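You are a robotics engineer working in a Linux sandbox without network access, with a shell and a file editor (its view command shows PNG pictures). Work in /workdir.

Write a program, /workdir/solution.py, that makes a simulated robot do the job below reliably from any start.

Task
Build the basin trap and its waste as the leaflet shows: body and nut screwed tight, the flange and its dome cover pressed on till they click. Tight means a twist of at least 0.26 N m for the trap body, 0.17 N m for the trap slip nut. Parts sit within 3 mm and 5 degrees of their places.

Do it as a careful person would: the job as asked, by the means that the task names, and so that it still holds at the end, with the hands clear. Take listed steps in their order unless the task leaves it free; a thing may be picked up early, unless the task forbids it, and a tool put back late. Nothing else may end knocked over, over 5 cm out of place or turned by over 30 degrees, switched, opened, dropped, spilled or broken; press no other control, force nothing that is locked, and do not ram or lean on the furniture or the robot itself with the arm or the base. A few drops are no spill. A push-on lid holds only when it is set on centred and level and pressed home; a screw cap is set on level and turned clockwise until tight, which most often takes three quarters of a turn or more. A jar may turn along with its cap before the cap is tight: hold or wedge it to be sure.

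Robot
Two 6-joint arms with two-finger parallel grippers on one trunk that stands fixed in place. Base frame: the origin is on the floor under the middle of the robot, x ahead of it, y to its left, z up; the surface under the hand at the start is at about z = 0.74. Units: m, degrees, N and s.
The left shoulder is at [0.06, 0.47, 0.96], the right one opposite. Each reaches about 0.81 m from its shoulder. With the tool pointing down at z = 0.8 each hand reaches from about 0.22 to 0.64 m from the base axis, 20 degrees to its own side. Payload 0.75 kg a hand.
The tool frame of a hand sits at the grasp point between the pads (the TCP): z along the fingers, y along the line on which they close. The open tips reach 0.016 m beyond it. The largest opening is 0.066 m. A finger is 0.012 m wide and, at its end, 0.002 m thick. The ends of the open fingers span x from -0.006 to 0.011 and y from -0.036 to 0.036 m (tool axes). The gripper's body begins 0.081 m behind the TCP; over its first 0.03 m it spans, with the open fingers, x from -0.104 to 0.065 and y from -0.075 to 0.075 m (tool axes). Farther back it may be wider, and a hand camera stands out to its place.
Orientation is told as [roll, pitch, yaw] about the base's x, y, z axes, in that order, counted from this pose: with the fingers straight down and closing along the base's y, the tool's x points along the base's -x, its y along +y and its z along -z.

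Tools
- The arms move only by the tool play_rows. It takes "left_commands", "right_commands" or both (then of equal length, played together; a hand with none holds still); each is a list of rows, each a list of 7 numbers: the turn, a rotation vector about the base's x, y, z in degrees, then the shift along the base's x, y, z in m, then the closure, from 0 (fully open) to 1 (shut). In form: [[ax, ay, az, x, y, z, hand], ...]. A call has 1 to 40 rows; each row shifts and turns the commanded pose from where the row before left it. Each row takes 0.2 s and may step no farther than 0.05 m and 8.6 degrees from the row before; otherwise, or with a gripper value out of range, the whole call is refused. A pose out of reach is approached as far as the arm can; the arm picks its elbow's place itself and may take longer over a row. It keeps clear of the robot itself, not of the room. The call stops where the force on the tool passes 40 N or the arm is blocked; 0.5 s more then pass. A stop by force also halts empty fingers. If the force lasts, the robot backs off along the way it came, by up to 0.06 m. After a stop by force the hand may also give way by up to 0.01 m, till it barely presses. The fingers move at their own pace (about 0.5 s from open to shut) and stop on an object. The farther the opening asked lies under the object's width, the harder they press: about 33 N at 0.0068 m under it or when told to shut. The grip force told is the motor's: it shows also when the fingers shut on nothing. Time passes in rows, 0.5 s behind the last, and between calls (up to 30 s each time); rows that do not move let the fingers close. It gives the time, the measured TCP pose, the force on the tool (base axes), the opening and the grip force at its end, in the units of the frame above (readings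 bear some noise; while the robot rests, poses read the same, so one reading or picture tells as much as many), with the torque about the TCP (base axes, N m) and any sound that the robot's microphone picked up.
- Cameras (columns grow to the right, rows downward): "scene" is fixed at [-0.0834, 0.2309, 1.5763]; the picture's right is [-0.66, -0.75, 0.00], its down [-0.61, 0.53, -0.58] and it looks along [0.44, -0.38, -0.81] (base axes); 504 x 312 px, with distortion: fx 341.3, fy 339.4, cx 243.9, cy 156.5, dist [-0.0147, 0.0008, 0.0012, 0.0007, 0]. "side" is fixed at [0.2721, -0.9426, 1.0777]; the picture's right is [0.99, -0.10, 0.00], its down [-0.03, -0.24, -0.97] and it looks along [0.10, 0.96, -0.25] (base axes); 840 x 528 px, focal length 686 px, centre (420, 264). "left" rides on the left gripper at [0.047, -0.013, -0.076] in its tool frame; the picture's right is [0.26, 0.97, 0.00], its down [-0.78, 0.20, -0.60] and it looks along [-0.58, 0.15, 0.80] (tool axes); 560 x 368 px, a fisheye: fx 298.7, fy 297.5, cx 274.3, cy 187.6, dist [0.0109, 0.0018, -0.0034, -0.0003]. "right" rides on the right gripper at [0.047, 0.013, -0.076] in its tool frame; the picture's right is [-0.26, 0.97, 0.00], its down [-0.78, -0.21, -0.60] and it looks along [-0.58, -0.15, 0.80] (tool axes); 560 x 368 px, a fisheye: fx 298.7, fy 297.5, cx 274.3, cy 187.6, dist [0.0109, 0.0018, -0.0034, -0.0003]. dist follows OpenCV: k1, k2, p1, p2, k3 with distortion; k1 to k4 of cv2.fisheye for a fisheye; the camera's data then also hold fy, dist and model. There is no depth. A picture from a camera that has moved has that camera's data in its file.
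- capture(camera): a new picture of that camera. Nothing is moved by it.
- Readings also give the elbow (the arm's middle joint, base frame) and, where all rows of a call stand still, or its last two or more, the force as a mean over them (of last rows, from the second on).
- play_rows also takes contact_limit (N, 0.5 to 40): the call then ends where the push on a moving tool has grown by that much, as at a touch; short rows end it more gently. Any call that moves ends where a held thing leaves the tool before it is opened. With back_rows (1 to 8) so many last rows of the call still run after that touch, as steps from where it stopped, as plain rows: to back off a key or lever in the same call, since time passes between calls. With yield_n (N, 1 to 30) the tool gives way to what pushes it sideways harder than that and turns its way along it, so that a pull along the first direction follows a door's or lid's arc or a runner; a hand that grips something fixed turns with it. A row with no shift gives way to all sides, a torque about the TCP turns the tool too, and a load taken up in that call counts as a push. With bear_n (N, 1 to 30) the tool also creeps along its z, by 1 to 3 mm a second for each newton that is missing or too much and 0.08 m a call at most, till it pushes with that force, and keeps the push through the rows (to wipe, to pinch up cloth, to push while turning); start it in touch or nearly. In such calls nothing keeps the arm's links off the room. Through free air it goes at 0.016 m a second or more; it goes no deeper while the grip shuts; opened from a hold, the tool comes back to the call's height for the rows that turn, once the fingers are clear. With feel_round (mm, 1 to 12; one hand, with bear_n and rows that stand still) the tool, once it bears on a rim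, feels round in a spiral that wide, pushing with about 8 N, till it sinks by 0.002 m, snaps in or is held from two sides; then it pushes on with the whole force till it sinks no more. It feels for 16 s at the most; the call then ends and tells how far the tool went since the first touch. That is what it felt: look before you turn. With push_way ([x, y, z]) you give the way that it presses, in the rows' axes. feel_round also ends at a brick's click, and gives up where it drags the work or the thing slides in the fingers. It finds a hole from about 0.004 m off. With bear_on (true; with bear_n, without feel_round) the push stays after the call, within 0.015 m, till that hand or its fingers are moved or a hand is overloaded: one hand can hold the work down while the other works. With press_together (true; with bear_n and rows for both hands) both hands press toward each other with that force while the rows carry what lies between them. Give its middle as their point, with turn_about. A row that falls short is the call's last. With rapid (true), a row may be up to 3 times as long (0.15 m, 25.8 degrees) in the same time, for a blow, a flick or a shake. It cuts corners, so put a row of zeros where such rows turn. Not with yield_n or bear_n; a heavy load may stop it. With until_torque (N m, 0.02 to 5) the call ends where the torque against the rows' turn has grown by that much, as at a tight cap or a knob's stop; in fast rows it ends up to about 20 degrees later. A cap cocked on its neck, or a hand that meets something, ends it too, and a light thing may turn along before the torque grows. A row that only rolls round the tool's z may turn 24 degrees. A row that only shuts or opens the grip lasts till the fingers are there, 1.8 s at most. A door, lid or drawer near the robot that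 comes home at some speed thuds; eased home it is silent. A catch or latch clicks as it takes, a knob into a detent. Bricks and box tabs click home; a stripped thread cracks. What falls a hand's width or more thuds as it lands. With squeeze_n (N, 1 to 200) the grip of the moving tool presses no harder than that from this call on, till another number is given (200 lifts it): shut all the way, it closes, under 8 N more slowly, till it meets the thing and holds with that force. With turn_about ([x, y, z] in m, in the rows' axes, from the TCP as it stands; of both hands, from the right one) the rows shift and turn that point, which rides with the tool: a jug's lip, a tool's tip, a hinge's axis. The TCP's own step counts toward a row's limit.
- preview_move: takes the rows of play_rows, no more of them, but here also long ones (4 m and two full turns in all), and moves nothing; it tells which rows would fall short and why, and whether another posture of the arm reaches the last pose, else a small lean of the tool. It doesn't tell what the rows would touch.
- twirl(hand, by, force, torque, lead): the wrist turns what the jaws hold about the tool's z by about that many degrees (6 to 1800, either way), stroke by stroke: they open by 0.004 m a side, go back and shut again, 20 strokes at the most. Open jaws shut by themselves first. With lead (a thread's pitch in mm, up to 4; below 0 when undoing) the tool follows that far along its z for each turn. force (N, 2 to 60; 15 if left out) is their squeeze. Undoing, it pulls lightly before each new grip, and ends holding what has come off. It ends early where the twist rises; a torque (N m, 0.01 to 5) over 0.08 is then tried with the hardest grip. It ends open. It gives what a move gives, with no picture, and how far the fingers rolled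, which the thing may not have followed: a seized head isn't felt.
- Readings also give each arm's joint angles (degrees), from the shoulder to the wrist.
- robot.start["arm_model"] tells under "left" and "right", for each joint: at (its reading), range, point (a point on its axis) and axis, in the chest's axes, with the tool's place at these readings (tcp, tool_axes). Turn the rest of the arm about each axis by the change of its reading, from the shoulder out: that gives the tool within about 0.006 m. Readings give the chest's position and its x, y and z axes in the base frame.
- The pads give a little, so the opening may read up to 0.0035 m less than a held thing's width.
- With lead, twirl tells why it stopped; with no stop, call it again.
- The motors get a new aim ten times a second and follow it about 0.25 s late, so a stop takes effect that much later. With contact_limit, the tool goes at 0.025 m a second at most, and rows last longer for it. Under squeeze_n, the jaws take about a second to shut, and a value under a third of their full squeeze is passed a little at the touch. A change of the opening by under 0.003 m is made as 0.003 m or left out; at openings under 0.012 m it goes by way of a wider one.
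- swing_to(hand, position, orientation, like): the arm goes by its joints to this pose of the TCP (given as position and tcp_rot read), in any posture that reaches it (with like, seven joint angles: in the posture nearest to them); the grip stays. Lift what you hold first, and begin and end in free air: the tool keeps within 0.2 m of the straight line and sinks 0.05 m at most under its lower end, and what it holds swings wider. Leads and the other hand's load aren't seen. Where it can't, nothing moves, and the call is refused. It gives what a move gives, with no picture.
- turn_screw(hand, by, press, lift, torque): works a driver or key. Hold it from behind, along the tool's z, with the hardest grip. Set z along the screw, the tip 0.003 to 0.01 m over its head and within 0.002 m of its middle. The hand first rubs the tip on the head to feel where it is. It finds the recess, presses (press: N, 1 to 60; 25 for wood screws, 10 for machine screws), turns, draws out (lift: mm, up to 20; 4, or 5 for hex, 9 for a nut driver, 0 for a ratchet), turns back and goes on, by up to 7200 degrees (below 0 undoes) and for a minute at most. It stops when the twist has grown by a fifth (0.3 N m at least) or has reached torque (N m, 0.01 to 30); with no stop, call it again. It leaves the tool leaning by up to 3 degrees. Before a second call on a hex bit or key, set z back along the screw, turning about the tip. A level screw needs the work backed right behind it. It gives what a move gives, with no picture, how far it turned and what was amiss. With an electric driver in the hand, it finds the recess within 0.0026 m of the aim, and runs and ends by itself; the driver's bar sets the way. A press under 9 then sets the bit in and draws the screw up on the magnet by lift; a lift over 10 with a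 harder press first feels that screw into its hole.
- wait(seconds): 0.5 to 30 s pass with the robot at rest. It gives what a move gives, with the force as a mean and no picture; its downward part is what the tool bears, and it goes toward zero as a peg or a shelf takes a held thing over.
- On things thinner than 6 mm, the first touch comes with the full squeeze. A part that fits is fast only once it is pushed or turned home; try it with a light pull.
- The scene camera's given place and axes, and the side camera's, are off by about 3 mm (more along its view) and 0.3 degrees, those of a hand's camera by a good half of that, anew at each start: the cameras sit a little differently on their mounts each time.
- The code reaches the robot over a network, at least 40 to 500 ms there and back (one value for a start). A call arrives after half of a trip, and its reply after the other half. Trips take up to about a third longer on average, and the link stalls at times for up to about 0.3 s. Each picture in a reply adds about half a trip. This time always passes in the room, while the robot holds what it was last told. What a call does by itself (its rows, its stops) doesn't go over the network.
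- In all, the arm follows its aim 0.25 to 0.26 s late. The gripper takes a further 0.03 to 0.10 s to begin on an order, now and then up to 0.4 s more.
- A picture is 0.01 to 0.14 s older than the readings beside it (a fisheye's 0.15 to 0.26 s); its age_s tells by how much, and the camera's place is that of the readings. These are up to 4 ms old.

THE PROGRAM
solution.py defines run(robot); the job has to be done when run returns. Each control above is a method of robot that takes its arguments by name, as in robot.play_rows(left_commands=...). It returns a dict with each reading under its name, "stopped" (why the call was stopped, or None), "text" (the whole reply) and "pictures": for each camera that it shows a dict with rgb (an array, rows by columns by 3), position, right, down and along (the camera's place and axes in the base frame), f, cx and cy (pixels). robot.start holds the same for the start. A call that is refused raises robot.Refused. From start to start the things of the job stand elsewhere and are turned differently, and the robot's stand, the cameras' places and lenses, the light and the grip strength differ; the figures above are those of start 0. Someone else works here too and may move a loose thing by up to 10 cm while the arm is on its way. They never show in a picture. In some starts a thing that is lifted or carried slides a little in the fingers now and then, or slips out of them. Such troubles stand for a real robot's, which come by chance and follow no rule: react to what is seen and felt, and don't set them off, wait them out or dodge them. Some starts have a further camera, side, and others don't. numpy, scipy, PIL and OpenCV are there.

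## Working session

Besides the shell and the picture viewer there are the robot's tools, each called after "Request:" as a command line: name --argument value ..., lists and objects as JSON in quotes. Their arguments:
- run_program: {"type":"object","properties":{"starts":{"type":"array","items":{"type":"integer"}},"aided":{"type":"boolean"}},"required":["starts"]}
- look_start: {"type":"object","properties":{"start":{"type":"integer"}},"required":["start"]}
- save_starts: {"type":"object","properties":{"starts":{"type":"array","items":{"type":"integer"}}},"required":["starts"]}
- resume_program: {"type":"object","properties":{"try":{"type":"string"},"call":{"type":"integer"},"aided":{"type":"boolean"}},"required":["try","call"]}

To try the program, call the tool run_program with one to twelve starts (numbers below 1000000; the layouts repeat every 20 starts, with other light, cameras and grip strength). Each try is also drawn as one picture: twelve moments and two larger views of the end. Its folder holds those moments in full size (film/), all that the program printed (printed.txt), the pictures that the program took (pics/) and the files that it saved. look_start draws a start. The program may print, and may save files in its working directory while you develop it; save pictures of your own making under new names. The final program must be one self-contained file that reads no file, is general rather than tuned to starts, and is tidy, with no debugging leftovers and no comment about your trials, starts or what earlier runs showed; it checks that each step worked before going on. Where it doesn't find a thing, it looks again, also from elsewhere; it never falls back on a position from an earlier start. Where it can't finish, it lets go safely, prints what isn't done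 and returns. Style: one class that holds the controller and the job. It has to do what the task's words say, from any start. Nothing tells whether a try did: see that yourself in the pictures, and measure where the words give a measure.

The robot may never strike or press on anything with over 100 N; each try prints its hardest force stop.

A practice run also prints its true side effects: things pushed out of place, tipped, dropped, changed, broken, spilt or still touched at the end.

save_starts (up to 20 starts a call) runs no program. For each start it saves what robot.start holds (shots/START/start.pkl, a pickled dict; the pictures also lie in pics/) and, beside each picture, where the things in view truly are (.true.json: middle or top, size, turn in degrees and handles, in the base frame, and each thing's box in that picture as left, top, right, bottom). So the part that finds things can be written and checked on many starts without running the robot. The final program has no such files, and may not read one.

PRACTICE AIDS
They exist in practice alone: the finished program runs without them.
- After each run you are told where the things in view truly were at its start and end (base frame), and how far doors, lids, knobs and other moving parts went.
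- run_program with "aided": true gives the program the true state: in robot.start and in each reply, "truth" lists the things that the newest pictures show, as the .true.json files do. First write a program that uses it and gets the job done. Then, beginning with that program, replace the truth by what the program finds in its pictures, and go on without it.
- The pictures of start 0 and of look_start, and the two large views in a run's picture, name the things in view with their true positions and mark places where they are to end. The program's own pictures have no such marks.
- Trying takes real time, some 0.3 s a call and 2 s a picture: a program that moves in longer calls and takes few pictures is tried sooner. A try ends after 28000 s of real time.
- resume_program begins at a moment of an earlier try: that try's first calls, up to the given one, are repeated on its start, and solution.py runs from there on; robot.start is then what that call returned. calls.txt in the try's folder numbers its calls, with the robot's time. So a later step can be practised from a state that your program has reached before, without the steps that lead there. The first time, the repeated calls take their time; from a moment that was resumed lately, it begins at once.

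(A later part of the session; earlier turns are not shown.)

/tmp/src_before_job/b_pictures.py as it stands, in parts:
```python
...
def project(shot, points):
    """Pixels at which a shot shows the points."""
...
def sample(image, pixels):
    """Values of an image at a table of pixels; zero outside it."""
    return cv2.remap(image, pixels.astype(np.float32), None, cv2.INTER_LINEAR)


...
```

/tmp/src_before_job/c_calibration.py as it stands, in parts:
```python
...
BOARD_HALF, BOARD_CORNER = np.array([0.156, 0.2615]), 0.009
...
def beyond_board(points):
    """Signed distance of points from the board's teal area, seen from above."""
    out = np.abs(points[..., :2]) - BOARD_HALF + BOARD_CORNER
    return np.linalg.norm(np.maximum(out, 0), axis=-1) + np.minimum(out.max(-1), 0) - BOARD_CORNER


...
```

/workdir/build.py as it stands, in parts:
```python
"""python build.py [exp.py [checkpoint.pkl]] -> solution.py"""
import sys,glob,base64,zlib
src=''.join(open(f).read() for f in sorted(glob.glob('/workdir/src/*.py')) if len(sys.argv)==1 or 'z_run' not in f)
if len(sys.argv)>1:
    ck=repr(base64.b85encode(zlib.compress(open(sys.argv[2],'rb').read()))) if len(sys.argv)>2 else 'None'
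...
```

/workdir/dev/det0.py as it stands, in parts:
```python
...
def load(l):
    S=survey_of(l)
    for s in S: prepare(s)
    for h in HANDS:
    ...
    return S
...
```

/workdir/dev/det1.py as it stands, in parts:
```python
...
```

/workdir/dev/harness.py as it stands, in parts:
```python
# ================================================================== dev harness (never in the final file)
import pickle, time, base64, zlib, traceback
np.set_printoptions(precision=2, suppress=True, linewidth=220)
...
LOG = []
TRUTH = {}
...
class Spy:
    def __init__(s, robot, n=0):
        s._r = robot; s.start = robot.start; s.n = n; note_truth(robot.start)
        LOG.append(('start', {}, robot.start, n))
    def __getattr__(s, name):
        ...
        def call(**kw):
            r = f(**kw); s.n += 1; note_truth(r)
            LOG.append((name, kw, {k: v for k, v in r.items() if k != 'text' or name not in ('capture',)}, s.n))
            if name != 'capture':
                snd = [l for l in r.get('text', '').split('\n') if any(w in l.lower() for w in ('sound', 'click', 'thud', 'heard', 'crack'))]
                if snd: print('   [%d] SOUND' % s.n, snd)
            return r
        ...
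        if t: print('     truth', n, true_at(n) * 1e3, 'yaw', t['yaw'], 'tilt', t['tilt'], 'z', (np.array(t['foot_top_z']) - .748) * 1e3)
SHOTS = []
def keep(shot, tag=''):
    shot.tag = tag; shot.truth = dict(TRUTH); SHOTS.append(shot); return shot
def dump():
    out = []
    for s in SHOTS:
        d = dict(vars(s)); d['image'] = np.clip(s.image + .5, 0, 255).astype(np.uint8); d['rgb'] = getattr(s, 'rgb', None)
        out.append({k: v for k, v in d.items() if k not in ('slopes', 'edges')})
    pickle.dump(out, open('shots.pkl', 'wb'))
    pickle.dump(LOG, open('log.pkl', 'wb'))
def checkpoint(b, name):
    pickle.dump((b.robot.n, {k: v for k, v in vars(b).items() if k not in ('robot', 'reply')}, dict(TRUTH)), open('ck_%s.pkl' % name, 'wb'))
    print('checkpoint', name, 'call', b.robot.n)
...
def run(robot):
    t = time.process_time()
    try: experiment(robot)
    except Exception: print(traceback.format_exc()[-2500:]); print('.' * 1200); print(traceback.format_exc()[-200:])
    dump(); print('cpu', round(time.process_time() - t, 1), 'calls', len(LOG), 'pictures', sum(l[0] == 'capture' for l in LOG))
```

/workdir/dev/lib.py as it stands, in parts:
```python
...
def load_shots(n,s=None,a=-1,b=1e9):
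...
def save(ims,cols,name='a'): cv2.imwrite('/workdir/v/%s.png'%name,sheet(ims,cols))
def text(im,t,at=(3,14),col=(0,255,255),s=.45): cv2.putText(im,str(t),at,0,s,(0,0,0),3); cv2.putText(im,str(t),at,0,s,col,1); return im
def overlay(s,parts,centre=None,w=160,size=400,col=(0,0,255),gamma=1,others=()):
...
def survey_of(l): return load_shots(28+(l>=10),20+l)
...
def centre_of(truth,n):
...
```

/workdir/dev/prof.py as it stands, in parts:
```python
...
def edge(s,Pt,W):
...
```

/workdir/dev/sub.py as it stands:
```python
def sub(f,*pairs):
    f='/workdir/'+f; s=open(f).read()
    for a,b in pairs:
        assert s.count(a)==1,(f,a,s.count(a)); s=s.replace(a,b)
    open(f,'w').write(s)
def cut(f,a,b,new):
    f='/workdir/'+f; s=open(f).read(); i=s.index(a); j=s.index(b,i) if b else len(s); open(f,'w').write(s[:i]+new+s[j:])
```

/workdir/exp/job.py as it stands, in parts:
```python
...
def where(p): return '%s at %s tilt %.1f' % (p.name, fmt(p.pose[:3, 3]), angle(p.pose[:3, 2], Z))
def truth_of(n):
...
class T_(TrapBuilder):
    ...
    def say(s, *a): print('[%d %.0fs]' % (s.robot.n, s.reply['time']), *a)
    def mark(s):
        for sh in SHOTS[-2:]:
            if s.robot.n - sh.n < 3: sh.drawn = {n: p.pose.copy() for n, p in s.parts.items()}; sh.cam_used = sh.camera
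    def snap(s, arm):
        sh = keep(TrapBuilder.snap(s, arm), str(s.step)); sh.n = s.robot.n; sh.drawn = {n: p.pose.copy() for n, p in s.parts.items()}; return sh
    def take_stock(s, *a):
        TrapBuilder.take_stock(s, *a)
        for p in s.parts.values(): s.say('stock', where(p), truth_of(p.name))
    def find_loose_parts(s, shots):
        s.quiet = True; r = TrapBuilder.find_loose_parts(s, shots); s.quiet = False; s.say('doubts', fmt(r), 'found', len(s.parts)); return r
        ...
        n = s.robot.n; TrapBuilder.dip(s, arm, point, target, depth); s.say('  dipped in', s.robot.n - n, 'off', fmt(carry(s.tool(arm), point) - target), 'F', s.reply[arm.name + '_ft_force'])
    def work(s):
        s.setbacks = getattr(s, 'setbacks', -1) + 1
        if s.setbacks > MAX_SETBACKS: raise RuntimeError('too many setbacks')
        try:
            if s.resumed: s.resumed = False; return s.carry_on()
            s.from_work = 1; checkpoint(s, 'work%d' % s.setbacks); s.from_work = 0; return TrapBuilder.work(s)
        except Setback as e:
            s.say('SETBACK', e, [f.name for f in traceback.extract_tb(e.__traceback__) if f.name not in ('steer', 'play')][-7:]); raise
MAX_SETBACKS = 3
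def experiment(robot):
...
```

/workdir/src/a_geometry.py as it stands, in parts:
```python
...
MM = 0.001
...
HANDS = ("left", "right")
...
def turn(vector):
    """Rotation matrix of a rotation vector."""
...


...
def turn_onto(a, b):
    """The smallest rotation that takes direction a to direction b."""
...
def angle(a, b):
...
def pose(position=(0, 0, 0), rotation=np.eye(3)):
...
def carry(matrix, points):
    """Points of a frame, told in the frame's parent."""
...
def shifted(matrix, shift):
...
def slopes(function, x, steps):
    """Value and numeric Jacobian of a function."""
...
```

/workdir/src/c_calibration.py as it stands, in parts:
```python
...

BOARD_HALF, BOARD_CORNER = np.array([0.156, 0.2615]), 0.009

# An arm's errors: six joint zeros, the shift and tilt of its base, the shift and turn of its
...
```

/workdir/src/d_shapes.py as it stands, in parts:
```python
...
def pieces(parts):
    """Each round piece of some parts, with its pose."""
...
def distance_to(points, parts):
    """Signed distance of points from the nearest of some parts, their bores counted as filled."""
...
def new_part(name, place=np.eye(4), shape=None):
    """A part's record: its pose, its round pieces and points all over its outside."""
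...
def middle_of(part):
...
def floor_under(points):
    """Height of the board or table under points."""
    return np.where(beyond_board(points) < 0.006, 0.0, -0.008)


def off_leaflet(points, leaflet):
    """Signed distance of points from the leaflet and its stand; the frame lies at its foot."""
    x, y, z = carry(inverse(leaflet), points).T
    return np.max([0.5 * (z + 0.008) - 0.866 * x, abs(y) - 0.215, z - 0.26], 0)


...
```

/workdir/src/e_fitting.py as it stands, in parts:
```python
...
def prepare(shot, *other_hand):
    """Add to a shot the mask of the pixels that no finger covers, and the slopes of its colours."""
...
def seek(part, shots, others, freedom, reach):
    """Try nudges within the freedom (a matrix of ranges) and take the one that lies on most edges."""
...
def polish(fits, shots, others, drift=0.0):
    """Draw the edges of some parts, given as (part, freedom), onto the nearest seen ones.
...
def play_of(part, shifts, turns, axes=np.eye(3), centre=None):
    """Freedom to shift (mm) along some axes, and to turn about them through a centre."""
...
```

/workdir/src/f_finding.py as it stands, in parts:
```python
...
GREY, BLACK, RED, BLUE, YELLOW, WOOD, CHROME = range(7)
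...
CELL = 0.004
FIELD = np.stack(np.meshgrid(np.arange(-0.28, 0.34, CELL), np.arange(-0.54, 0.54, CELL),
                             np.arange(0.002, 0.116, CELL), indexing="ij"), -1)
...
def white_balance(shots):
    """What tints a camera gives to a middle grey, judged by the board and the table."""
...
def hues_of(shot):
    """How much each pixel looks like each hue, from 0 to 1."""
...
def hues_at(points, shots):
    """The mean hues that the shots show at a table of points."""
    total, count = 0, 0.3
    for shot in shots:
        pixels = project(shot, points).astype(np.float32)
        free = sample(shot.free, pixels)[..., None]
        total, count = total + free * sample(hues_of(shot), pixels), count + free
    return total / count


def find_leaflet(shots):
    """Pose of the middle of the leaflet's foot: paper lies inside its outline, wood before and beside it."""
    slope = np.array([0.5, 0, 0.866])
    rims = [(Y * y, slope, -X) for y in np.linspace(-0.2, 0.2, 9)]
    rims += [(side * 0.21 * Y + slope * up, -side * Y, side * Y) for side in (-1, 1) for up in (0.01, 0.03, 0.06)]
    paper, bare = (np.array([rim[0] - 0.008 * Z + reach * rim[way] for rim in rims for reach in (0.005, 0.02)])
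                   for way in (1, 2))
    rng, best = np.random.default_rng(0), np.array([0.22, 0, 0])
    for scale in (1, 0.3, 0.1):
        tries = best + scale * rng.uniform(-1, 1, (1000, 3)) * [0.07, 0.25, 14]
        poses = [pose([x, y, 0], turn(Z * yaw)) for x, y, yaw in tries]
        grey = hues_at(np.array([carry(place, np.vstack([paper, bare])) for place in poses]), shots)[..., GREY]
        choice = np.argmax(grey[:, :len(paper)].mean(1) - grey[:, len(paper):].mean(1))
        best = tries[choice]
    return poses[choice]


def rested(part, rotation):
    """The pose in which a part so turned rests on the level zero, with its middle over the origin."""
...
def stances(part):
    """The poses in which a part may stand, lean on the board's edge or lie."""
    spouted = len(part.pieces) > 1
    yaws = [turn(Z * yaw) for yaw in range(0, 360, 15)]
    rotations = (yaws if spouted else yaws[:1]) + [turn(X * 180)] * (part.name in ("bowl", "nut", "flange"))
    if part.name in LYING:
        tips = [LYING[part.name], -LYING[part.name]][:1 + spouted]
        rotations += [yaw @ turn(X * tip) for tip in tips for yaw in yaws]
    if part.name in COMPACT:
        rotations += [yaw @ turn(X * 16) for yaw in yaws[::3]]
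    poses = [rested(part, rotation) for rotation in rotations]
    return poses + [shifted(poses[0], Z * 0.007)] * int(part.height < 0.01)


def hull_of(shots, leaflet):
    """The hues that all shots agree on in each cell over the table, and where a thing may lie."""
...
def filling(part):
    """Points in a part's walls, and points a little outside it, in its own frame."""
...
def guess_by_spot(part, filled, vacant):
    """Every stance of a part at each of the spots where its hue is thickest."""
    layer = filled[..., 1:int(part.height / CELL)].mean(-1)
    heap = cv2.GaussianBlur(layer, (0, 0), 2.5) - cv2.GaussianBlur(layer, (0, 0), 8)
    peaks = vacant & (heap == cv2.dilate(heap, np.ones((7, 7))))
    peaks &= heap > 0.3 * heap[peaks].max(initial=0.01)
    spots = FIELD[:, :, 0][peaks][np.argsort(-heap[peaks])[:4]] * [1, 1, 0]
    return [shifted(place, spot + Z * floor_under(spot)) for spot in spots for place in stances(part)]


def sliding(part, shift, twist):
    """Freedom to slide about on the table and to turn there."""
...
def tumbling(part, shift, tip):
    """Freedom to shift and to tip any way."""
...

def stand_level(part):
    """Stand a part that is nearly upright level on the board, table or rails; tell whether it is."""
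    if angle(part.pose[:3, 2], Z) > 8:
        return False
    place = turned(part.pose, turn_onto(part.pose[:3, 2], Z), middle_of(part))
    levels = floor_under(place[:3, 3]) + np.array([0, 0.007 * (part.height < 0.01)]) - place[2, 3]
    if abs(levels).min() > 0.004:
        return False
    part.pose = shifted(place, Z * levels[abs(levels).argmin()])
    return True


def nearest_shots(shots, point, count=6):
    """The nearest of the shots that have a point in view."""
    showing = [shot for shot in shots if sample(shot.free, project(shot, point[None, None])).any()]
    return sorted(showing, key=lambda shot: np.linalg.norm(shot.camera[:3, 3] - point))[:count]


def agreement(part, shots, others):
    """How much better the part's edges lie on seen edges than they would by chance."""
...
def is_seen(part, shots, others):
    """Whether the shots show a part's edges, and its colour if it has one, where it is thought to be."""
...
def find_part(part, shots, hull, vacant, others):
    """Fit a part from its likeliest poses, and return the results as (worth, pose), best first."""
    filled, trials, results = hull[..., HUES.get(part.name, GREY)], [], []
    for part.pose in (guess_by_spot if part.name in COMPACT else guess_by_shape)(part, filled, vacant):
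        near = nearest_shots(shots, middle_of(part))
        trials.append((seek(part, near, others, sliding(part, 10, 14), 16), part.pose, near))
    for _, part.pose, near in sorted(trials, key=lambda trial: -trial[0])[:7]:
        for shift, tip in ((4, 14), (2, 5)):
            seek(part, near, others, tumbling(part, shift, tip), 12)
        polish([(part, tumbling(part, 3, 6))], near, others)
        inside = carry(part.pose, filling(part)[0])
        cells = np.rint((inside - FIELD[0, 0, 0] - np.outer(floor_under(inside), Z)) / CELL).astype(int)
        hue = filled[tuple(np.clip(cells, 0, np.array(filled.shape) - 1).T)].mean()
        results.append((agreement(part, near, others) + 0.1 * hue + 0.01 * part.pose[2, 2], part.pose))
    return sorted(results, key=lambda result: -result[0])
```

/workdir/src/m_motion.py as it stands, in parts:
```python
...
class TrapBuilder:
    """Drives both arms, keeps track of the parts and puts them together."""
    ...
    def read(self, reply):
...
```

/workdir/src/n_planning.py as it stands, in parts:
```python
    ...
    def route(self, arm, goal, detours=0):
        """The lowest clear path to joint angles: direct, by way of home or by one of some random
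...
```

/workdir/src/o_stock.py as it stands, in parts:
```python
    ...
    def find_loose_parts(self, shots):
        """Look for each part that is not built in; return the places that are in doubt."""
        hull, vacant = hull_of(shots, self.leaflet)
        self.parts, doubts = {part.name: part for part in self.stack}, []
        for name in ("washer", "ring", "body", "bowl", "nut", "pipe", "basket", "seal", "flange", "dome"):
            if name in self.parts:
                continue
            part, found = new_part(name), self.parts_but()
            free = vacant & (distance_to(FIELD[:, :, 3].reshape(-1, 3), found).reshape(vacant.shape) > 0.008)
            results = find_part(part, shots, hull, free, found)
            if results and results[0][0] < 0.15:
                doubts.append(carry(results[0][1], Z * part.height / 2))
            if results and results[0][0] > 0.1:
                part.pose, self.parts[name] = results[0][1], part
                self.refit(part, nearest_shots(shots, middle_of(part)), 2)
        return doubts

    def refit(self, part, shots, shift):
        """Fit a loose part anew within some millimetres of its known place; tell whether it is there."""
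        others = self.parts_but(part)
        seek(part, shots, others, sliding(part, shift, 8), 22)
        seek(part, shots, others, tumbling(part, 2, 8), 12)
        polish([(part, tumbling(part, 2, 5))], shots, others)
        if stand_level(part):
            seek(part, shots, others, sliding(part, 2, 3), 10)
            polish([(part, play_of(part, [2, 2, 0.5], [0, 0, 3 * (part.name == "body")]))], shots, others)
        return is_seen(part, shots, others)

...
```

View /workdir/v/a.png

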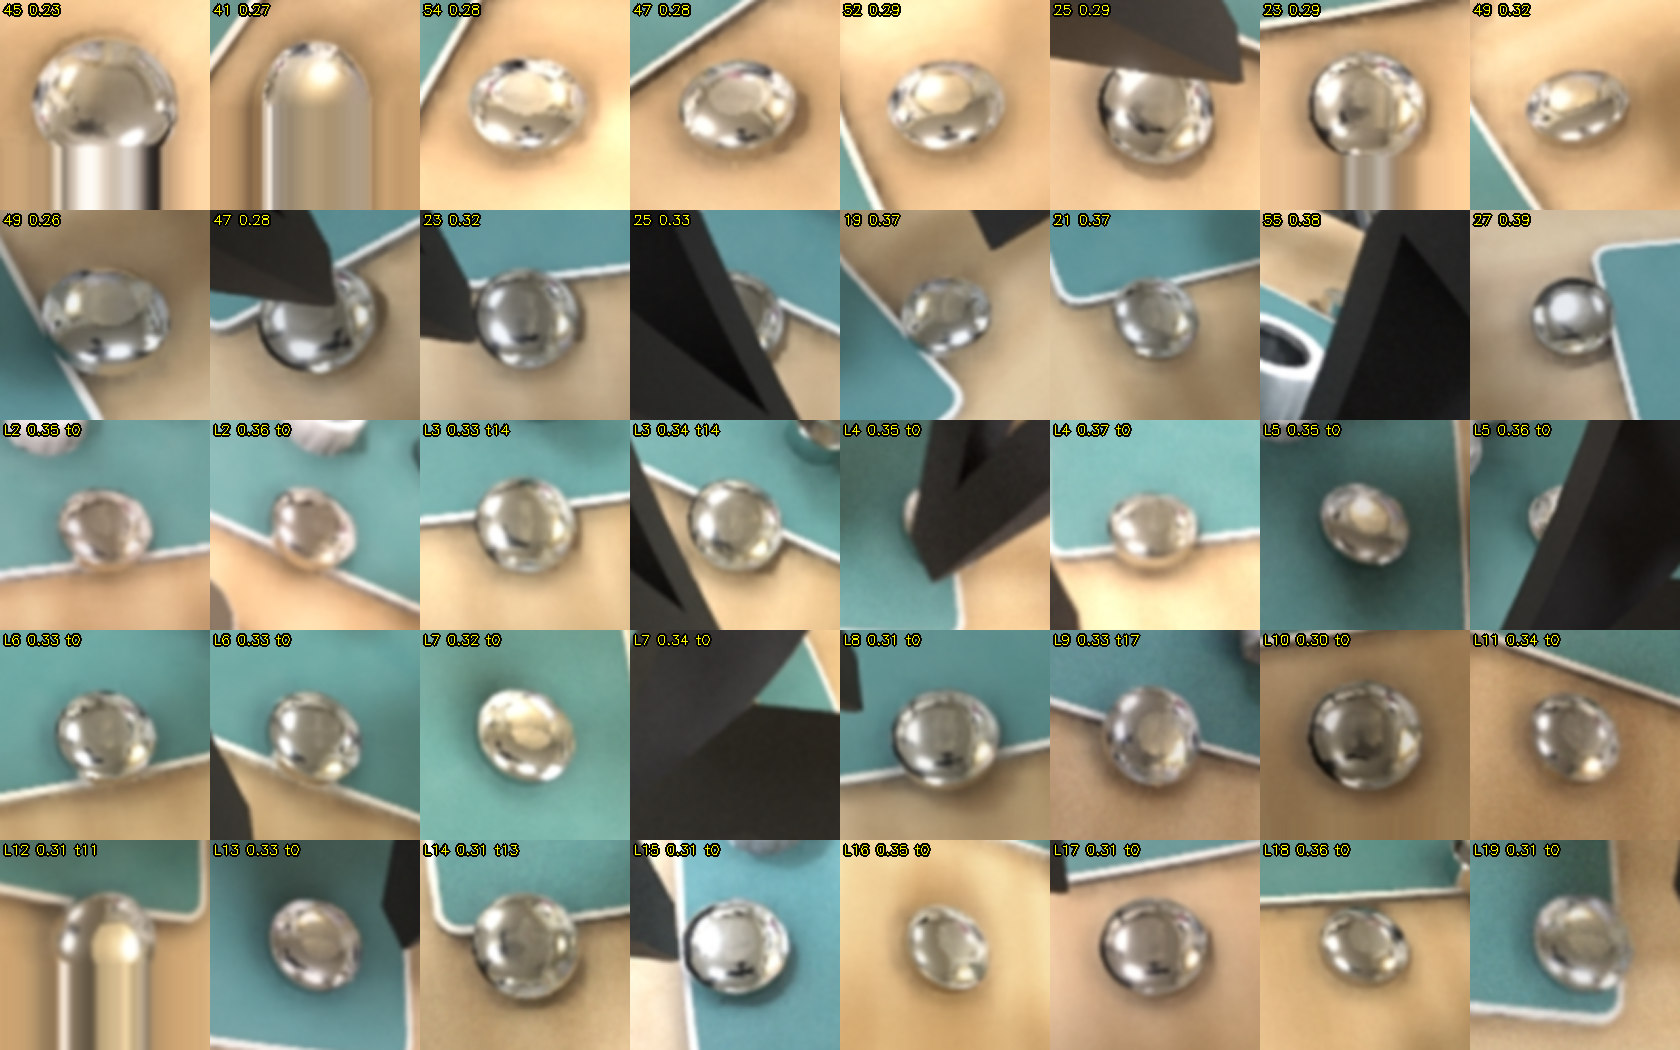

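```bash
cd /workdir && ls runs; python - <<'EOF'
exec(open('/workdir/dev/lib.py').read())
for d in sorted(glob.glob('runs/0[12]*/shots.pkl')):
    if '028_' in d or '029_' in d: continue
    try: S=pickle.load(open(d,'rb'))
    except Exception as e: continue
    t=[(i,s.get('tag'),s['hand']) for i,s in enumerate(S) if 'dome' in str(s.get('tag'))]
    if t: print(d,t)
EOF
```

```text
002_start1
003_start0
004_start0
005_start0
005_start1
006_start3
007_start3
008_start0
009_start0
010_start0
011_start0
012_start0
013_start0
014_start0
015_start0
016_start0
017_start0
018_start0
019_start0
020_start0
021_start0
022_start0
023_start0
024_start0
025_start0
026_start0
027_start0
028_start20
028_start21
028_start22
028_start23
028_start24
028_start25
028_start26
028_start27
028_start28
028_start29
029_start30
029_start31
029_start32
029_start33
029_start34
029_start35
029_start36
029_start37
029_start38
029_start39
030_start40
030_start47
031_start41
032_start40
032_start47
033_start20
033_start21
034_start21
035_start20
035_start21
runs/027_start0/shots.pkl [(2, 'dome hover', 'right'), (3, 'dome held', 'right'), (4, 'dome over', 'right'), (5, 'dome side', 'left'), (6, 'dome side', 'left'), (7, 'dome on', 'left'), (8, 'dome pressed', 'left'), (9, 'dome done', 'left'), (10, 'dome done', 'right')]
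```

```bash
cd /workdir && python - <<'EOF'
exec(open('/workdir/dev/lib.py').read())
S=load_shots(27,0); ims=[]
for i in range(2,11):
    sh=S[i]; tr=sh.truth; c=centre_of(tr,'dome'); print(i,c*1e3,tr['dome']['tilt'],np.linalg.norm(sh.camera[:3,3]-c))
    ims.append(text(overlay(sh,[],c,180,540),sh.tag))
save(ims,3)
EOF
```

```text
2 [ -27.6  -309.53   -1.  ] 0 0.13767538653809439
3 [ -28.58 -310.55   31.  ] 0 0.0965237642371865
4 [-38.99  56.33 239.  ] 3 0.09822229460259156
5 [-38.99  56.33 239.  ] 3 0.18514075858987397
6 [-35.99  56.38 226.  ] 1 0.183052136322444
7 [-36.99  56.36 215.  ] 0 0.18353054091841808
8 [-36.97  55.36 214.  ] 0 0.18447216318625617
9 [-35.97  55.38 214.  ] 0 0.1841824050477785
10 [-35.97  55.38 214.  ] 0 0.14317931378526272
```

View /workdir/v/a.png

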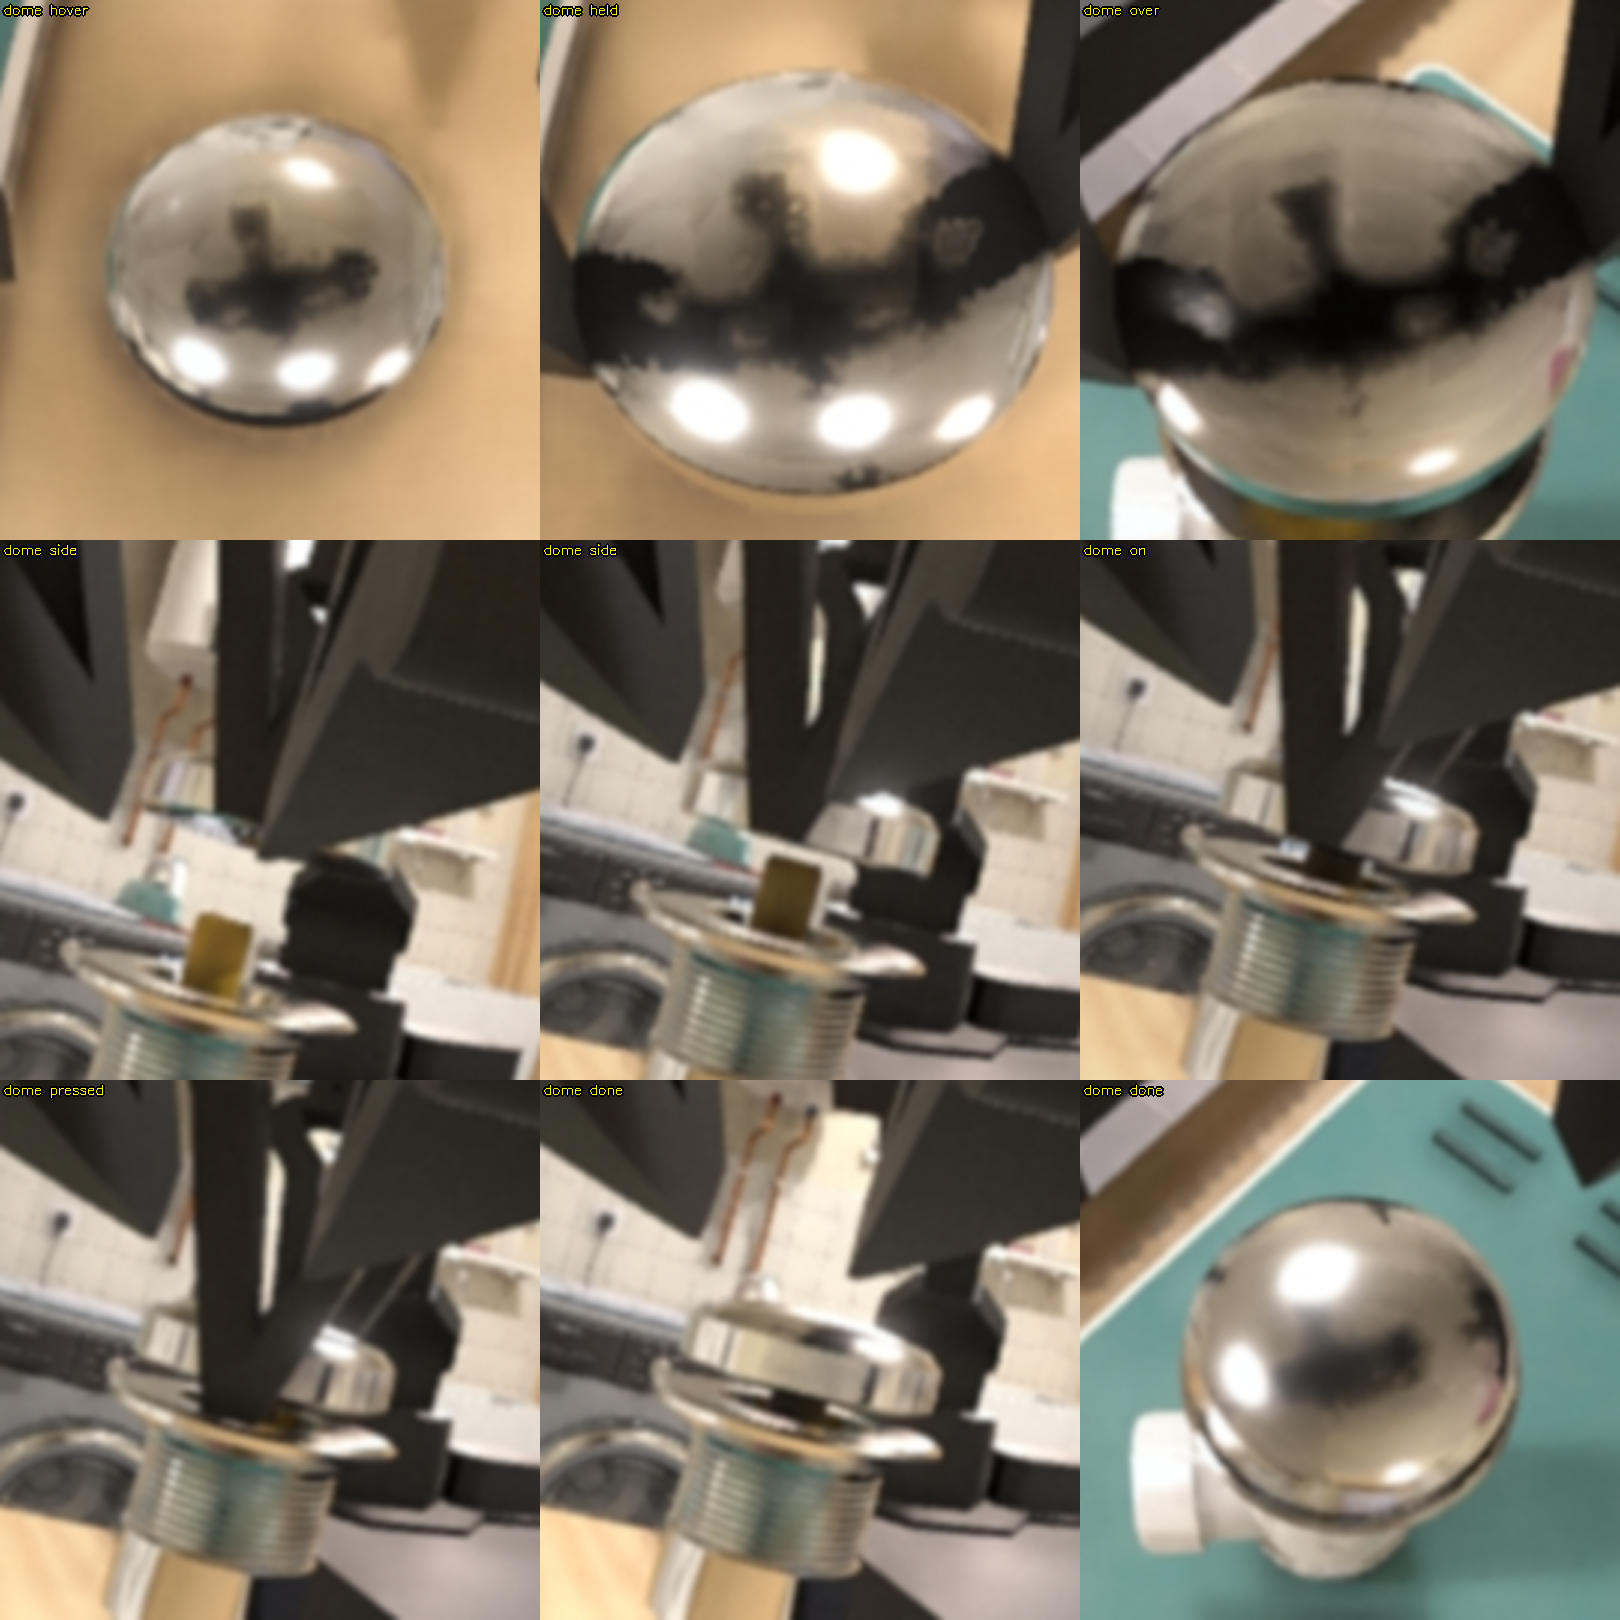

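```bash
cd /workdir && python - <<'EOF'
exec(open('/workdir/dev/sub.py').read())
cut('src/f_finding.py','def stand_level','def nearest_shots','''def rests(part):
    """How a nearly upright part may rest where it is: level on the board, the rails or the table,
    or leaning over the board's edge."""
    middle, radius = middle_of(part) * [1, 1, 0], part.pieces[0].tubes[0, 1]
    out, outward = slopes(beyond_board, middle, [MM] * 3)
    out, level = out - BOARD_RIM, turn_onto(part.pose[:3, 2], Z) @ part.pose[:3, :3]
    lean = np.degrees(np.arcsin(-TABLE / (radius + max(out, 0))))
    options = [(out < 0.004, level, 0), (out < 0 and part.height < 0.01, level, RAILS), (out > radius - 0.006, level, TABLE),
               (-0.004 < out < radius + 0.006, turn(np.cross(Z, outward) * lean) @ level, TABLE)]
    return [shifted(rested(part, rotation), middle + Z * height) for possible, rotation, height in options if possible]


def come_to_rest(part, shots, others):
    """Fit a loose part freely, then as it may rest there, which is likelier; return the best fit's worth."""
    seek(part, shots, others, tumbling(part, 2, 8), 12)
    polish([(part, tumbling(part, 2, 5))], shots, others)
    upright = angle(part.pose[:3, 2], Z) < 45
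    trials = [(agreement(part, shots, others) - upright * (0.12 if part.name == "dome" else 0.05), part.pose)]
    for part.pose in rests(part) * upright:
        seek(part, shots, others, sliding(part, 6, 3), 14)
        polish([(part, play_of(part, [2, 2, 0.5], [0, 0, 3 * (part.name == "body")]))], shots, others)
        trials.append((agreement(part, shots, others), part.pose))
    worth, part.pose = max(trials, key=lambda trial: trial[0])
    return worth


''')
cut('src/f_finding.py','    for _, part.pose, near in sorted(trials','    return sorted(results','''    for _, part.pose, near in sorted(trials, key=lambda trial: -trial[0])[:7]:
        seek(part, near, others, tumbling(part, 4, 14), 12)
        worth, inside = come_to_rest(part, near, others), carry(part.pose, filling(part)[0])
        cells = np.rint((inside - FIELD[0, 0, 0] - np.outer(floor_under(inside), Z)) / CELL).astype(int)
        hue = filled[tuple(np.clip(cells, 0, np.array(filled.shape) - 1).T)].mean()
        overlap = np.mean(distance_to(inside, others) < -2 * MM)
        results.append((worth + 0.1 * hue + 0.02 * part.pose[2, 2] - 0.5 * overlap, part.pose))
''')
sub('src/f_finding.py',("Z * 0.007)]","Z * RAILS)]"),("rim[0] - 0.008 * Z","rim[0] + TABLE * Z"),
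("""    total, count = 0, 0.3
    for shot in shots:
        pixels = project(shot, points).astype(np.float32)
        free = sample(shot.free, pixels)[..., None]
        total, count = total + free * sample(hues_of(shot), pixels), count + free
    return total / count
""","""    sums = np.zeros((*points.shape[:2], CHROME + 2), np.float32)
    for shot in shots:
        hues = np.dstack([hues_of(shot), np.ones_like(shot.free)]) * shot.free[..., None]
        for first in range(0, len(points), 20):
            sums[first:first + 20] += sample(hues, project(shot, points[first:first + 20]))
    return sums[..., :-1] / (sums[..., -1:] + 0.3)
"""))
sub('src/c_calibration.py',("BOARD_HALF, BOARD_CORNER = np.array([0.156, 0.2615]), 0.009\n","""BOARD_HALF, BOARD_CORNER, BOARD_RIM = np.array([0.156, 0.2615]), 0.009, 0.004
# Heights of the table and of the rails on which the rings lie.
TABLE, RAILS = -0.008, 0.007
"""))
sub('src/d_shapes.py',("0.0, -0.008)","0.0, TABLE)"),("(z + 0.008)","(z - TABLE)"))
cut('src/o_stock.py','        seek(part, shots, others, tumbling(part, 2, 8), 12)','        return is_seen(part, shots, others)','''        come_to_rest(part, shots, others)
''')
sub('src/o_stock.py',("""                self.refit(part, nearest_shots(shots, middle_of(part)), 2)
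""",""))
EOF
grep -n "'board'" -r dev/harness.py | head -2; python - <<'EOF'
exec(open('/workdir/dev/lib.py').read())
print(survey_of(1)[-1].truth['board'])
EOF
(python dev/det1.py 0 1 2 3 4 5 6 7 8 9 > /tmp/d1.txt &  python dev/det1.py 10 11 12 13 14 15 16 17 18 19 > /tmp/d2.txt; wait); cat /tmp/d1.txt /tmp/d2.txt
```

```text
7:        'nut': 'nut', 'flange': 'flange', 'dome': 'dome', 'teal work board': 'board', 'leaflet': 'leaflet'}
30:    b = TRUTH['board']; return pose([*b['centre'][:2], 0.748], turn(Z * (b['yaw'] + 90)))
{'name': 'teal work board', 'centre': [0.444, 0.01, 0.753], 'size': [0.53, 0.32, 0.026], 'yaw': -90.0, 'tilt': 0, 'foot_top_z': [0.74, 0.766]}
0 **dom 0.10/0.09 15.4 0/0 t47
1  t40
2  t43
3  t40
4 **fla 0.12/0.11 14.2 63/78 t39
5  t44
6  t42
7  t37
8  t38
9 sea 0.15/0.05 2.8 0/0 t40
10  t49
11  t43
12 **fla 0.09/0.09 203.5 59/0[  98. -286.   14.] | **dom 0.07/0.06 566.2 0/11[-90. 251.   8.] t38
13  t40
14  t37
15 sea 0.17/0.15 0.5 0/0 | **fla 0.21/0.11 5.8 0/13 t45
16  t43
17  t41
18  t39
19 **dom 0.14/0.13 4.9 0/0 t43
```

```bash
cd /workdir && cat > dev/det7.py <<'EOF'
"""detection on the stock shots of a run: RUN START from to"""
exec(open('/workdir/dev/lib.py').read())
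def stock(n,s,a,b,verbose=()):
    S=load_shots(n,s,a,b)
    for sh in S: prepare(sh)
    for h in HANDS:
        bal=white_balance([s for s in S if s.hand==h][:6])
        for sh in S:
            if sh.hand==h: sh.balance=bal
    tr=S[-1].truth; t=time.time(); Lf=find_leaflet(S); hull,vac=hull_of(S,Lf); done=[]; out=[]
    for n_ in ['washer','ring','body','bowl','nut','pipe','basket','seal','flange','dome']:
        p=new_part(n_); c=centre_of(tr,n_); mid=lambda T:carry(T,[.013*(n_=='body'),0,p.height/2])
        R=find_part(p,S,hull,vac,done)
        if not R: out.append('**'+n_+' none'); continue
        sc,p.pose=R[0]; e=np.linalg.norm(mid(p.pose)-c)*1e3; tl=angle(p.pose[:3,2],Z)
        if n_ in verbose: print(n_,c*1e3,tr[n_]['tilt'],[(round(float(s),2),(mid(T)*1e3).round().tolist(),round(angle(T[:3,2],Z))) for s,T in R])
        wrong=[s for s,T in R if np.linalg.norm(mid(T)-mid(p.pose))>.008 or angle(T[:3,2],p.pose[:3,2])>30 and n_!='pipe']
        bad=e>4 or abs(tl-tr[n_]['tilt'])>7
        (bad or sc-max(wrong+[0])<.03 or sc<.15) and out.append('%s%s %.2f/%.2f %.1f %d/%d'%('**'*bool(bad),n_[:3],sc,max(wrong+[0]),e,tl,tr[n_]['tilt'])+(str((mid(p.pose)*1e3).round()) if e>30 else ''))
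        done.append(p); vac&=distance_to(FIELD[:,:,3].reshape(-1,3),[p]).reshape(vac.shape)>.008
    print(n,s,len(S),' | '.join(out),'t%d'%(time.time()-t),flush=True); return S,done
if __name__=='__main__': stock(*map(int,sys.argv[1:5]),sys.argv[5:])
EOF
(python dev/det7.py 35 20 0 48 dome flange > /tmp/d1.txt & python - > /tmp/d2.txt <<'EOF'
__name__='x'; exec(open('/workdir/dev/det7.py').read())
S,done=stock(29,35,-1,1e9,['flange']); p=done[8]; c=centre_of(S[-1].truth,'flange'); print(S[-1].truth['flange'], beyond_board(c))
save([overlay(sh,[p],c,110,400) for sh in nearest_shots(S,c,4)],4)
EOF
wait); cat /tmp/d1.txt /tmp/d2.txt
```

```text
flange [  64.44 -253.91   23.  ] 0 [(0.31, [64.0, -254.0, 23.0], 0), (0.31, [65.0, -254.0, 23.0], 0), (0.31, [64.0, -254.0, 23.0], 0), (0.31, [65.0, -254.0, 23.0], 0), (0.31, [65.0, -254.0, 23.0], 0), (0.3, [65.0, -254.0, 23.0], 0), (0.12, [80.0, -257.0, 23.0], 0)]
dome [ -27.6  -309.53   -1.  ] 0 [(0.1, [-32.0, -298.0, -0.0], 0), (0.09, [-30.0, -299.0, -0.0], 0), (0.09, [-28.0, -297.0, -0.0], 0), (0.09, [-30.0, -298.0, -0.0], 0), (0.08, [-31.0, -299.0, 3.0], 8), (0.08, [-28.0, -297.0, -0.0], 0), (0.07, [-46.0, -301.0, -0.0], 0)]
35 20 21 **dom 0.10/0.07 12.6 0/0 t46
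flange [ -45. -286.   19.] 13 [(0.21, [-44.0, -290.0, 15.0], 0), (0.11, [-46.0, -281.0, 15.0], 82), (0.1, [-139.0, -186.0, 25.0], 74), (0.09, [-48.0, -305.0, 15.0], 0), (0.08, [-139.0, -190.0, 23.0], 78), (0.07, [-49.0, -302.0, 11.0], 179), (0.07, [-145.0, -186.0, 23.0], 0)]
29 35 12 sea 0.17/0.15 0.5 0/0 | **fla 0.21/0.11 5.8 0/13 t39
{'name': 'basin waste flange', 'centre': [0.399, -0.376, 0.767], 'size': [0.059, 0.059, 0.046], 'yaw': -25.0, 'tilt': 13, 'foot_top_z': [0.736, 0.798]} 0.024500000000000022
```

View /workdir/v/a.png

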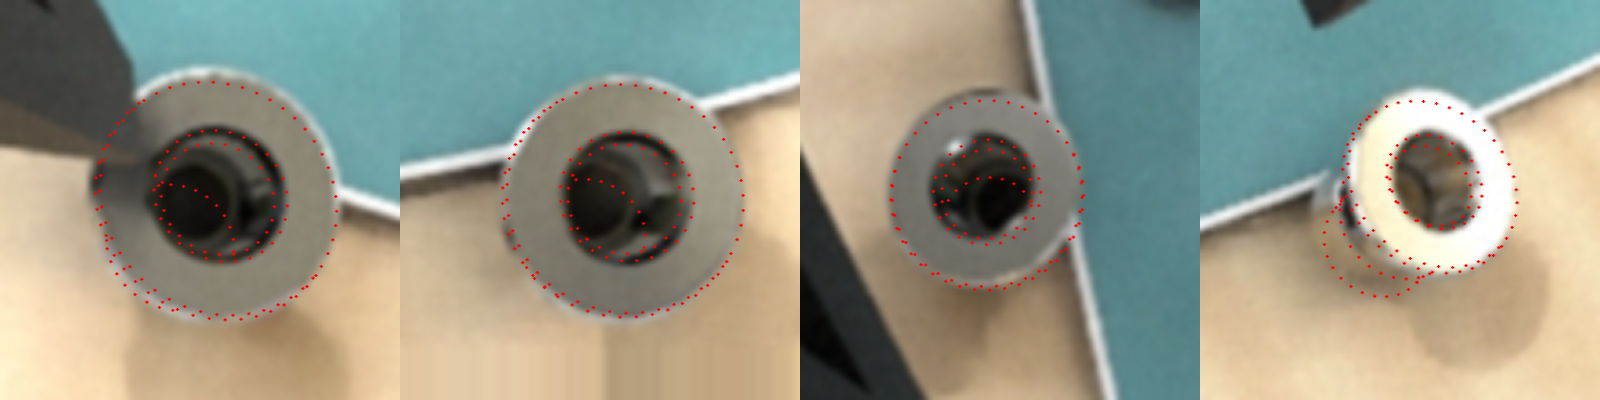

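```bash
cd /workdir && python - <<'EOF'
exec(open('/workdir/dev/sub.py').read())
sub('src/f_finding.py',("""    lean = np.degrees(np.arcsin(-TABLE / (radius + max(out, 0))))
""","""    foot_out = out - part.height / 8
    lean = np.degrees(np.arcsin(-TABLE / (radius + np.clip(foot_out, 0, radius))))
"""),("(-0.004 < out < radius + 0.006, turn(","(-0.006 < foot_out < radius + 0.006, turn("))
EOF
python - <<'EOF'
__name__='x'; exec(open('/workdir/dev/det7.py').read())
S=load_shots(35,20,0,48)
for sh in S: prepare(sh)
for h in HANDS:
    bal=white_balance([s for s in S if s.hand==h][:6])
    for sh in S:
        if sh.hand==h: sh.balance=bal
tr=S[-1].truth; Lf=find_leaflet(S); hull,vac=hull_of(S,Lf)
c=centre_of(tr,'dome'); p=P('dome',pose(c-Z*.007)); near=nearest_shots(S,c)
print(agreement(p,near,[]),[round(agreement(p,[s],[]),2) for s in near]); print(come_to_rest(p,near,[]),p.pose[:3,3]*1e3)
print([(T[:3,3]*1e3).round() for T in guess_by_spot(p,hull[...,CHROME],vac)[::9]])
ims=[overlay(sh,[p],c,110,400) for sh in near]
im=np.dstack([hull[:,:,1:3,CHROME].mean(-1)*255*2]*2+[vac*80]).clip(0,255).astype(np.uint8)
ims.append(cv2.resize(im[20:120,20:120],(400,400)))
save(ims,4)
EOF
```

```text
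0.13419464230537415 [np.float64(0.09), np.float64(0.06), np.float64(0.07), np.float64(0.08), np.float64(0.13), np.float64(0.05)]
0.14149972796440125 [ -27.03 -310.06   -7.98]
[array([-88.,  28.,   0.]), array([152., 192.,   0.]), array([ -40., -300.,   -8.]), array([  76., -140.,    0.])]
```

View /workdir/v/a.png

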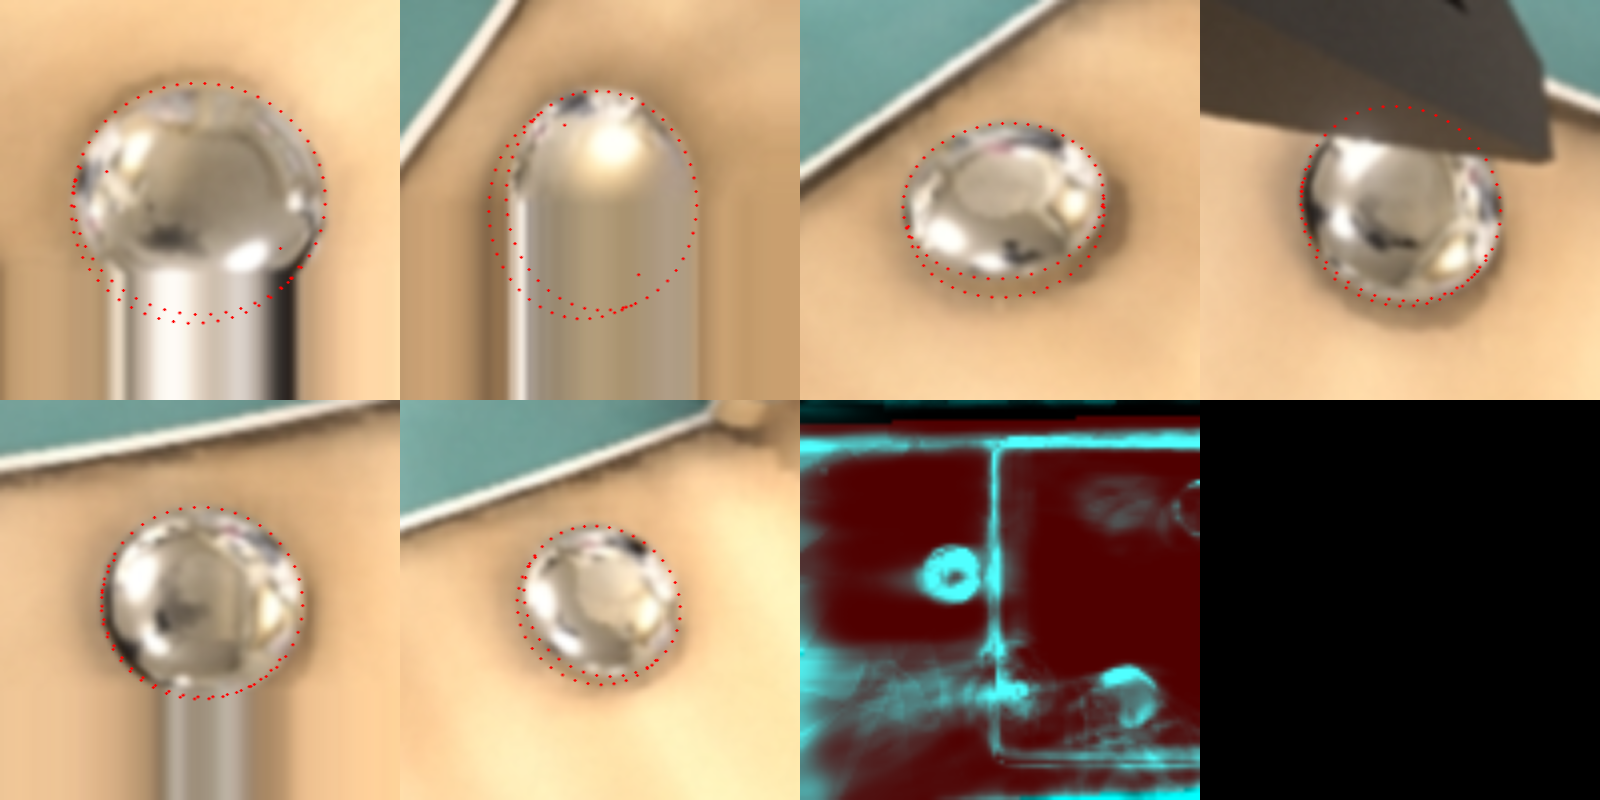

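```bash
cd /workdir && python - <<'EOF'
exec(open('/workdir/dev/sub.py').read())
sub('src/f_finding.py',("""    heap = cv2.GaussianBlur(layer, (0, 0), 2.5) - cv2.GaussianBlur(layer, (0, 0), 8)
""","""    blur = 0.65 * part.pieces[0].tubes[0, 1] / CELL
    heap = cv2.GaussianBlur(layer, (0, 0), blur) - cv2.GaussianBlur(layer, (0, 0), 2.5 * blur)
"""))
cut('dev/harness.py','SHOTS = []','def checkpoint','''SHOTS = []
RECENT = []
def keep(shot, tag='', png=None):
    shot.slim = dict(hand=shot.hand, q=shot.q, gap=shot.gap, lens=shot.lens, image=png, tag=tag, truth=dict(TRUTH)); SHOTS.append(shot.slim)
    RECENT.append(shot); sync(); del RECENT[:-14]
    if len(SHOTS) > 14: del RECENT[:-2]
    return shot
def sync():
    for sh in RECENT: sh.slim.update(tool=sh.tool, camera=sh.camera, balance=getattr(sh, 'balance', None))
def dump():
    sync(); pickle.dump(SHOTS, open('shots.pkl', 'wb')); pickle.dump(LOG, open('log.pkl', 'wb'))
''')
sub('dev/harness.py',("{k: v for k, v in r.items() if k != 'text' or name not in ('capture',)}","{k: v for k, v in r.items() if k not in ('pictures', 'truth') and (k != 'text' or name != 'capture')}"),
("            if name != 'capture':\n","            if name == 'capture': s.png = cv2.imencode('.png', r['pictures'][kw['camera']]['rgb'])[1]\n            else:\n"),
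("LOG.append(('start', {}, robot.start, n))","LOG.append(('start', {}, {}, n))"),
("'calls', len(LOG),","'MB', resource.getrusage(resource.RUSAGE_SELF).ru_maxrss // 1024, 'calls', len(LOG),"),
("import pickle,","import resource, pickle,"))
cut('exp/job.py','    def mark(s):','    def take_stock','''    def mark(s):
        sync()
        for sh in SHOTS[-2:]:
            if s.robot.n - sh['n'] < 3: sh['drawn'] = {n: p.pose.copy() for n, p in s.parts.items()}
    def snap(s, arm):
        sh = TrapBuilder.snap(s, arm); keep(sh, str(s.step), s.robot.png); sh.slim.update(n=s.robot.n, drawn={n: p.pose.copy() for n, p in s.parts.items()}); return sh
    def survey(s):
        r = TrapBuilder.survey(s); sync(); return r
''')
sub('exp/job.py',("""        for p in s.parts.values(): s.say('stock', where(p), truth_of(p.name))""","""        for p in s.parts.values(): s.say('stock', where(p), truth_of(p.name))
        s.stock_call = s.robot.n"""),("MAX_SETBACKS = 3","MAX_SETBACKS = 6"),
("""    def work(s):""","""    def route(s, arm, goal, detours=0):
        r = TrapBuilder.route(s, arm, goal, detours)
        if detours: s.say('DETOUR', arm.name, r is not None, arm.q.round(), goal.round())
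        return r
    def swing(s, arm, q):
        a = arm.q; TrapBuilder.swing(s, arm, q)
        if s.leaflet is not None: s.say('swing', arm.name, a.round(), q.round(), 'off', (arm.q - q).round(1))
    def work(s):"""))
EOF
(python dev/det1.py 0 1 2 3 4 5 6 7 8 9 > /tmp/d1.txt &  python dev/det1.py 10 11 12 13 14 15 16 17 18 19 > /tmp/d2.txt; wait); cat /tmp/d1.txt /tmp/d2.txt
```

```text
0  t44
1  t33
2  t39
3  t38
4 **fla 0.12/0.11 14.2 63/78 t35
5  t40
6  t42
7  t37
8  t39
9 sea 0.15/0.05 2.8 0/0 t37
10  t45
11  t42
12 **fla 0.13/0.09 25.1 75/0 t35
13  t41
14  t36
15 sea 0.17/0.15 0.5 0/0 t46
16  t44
17  t38
18  t42
19 dom 0.15/0.12 3.1 0/0 t33
```

```bash
cd /workdir && python build.py exp/job.py && (nohup bash -c 'while true; do echo $(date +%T) $(free -m | sed -n 2p) $(ps -eo rss,pcpu,cmd --sort=-rss | grep -i python | grep -v grep | awk "{printf \"%d/%s \", \$1/1024, \$2}"); sleep 30; done' > /tmp/mon.txt 2>&1 &)
```

```text
2127 lines
```

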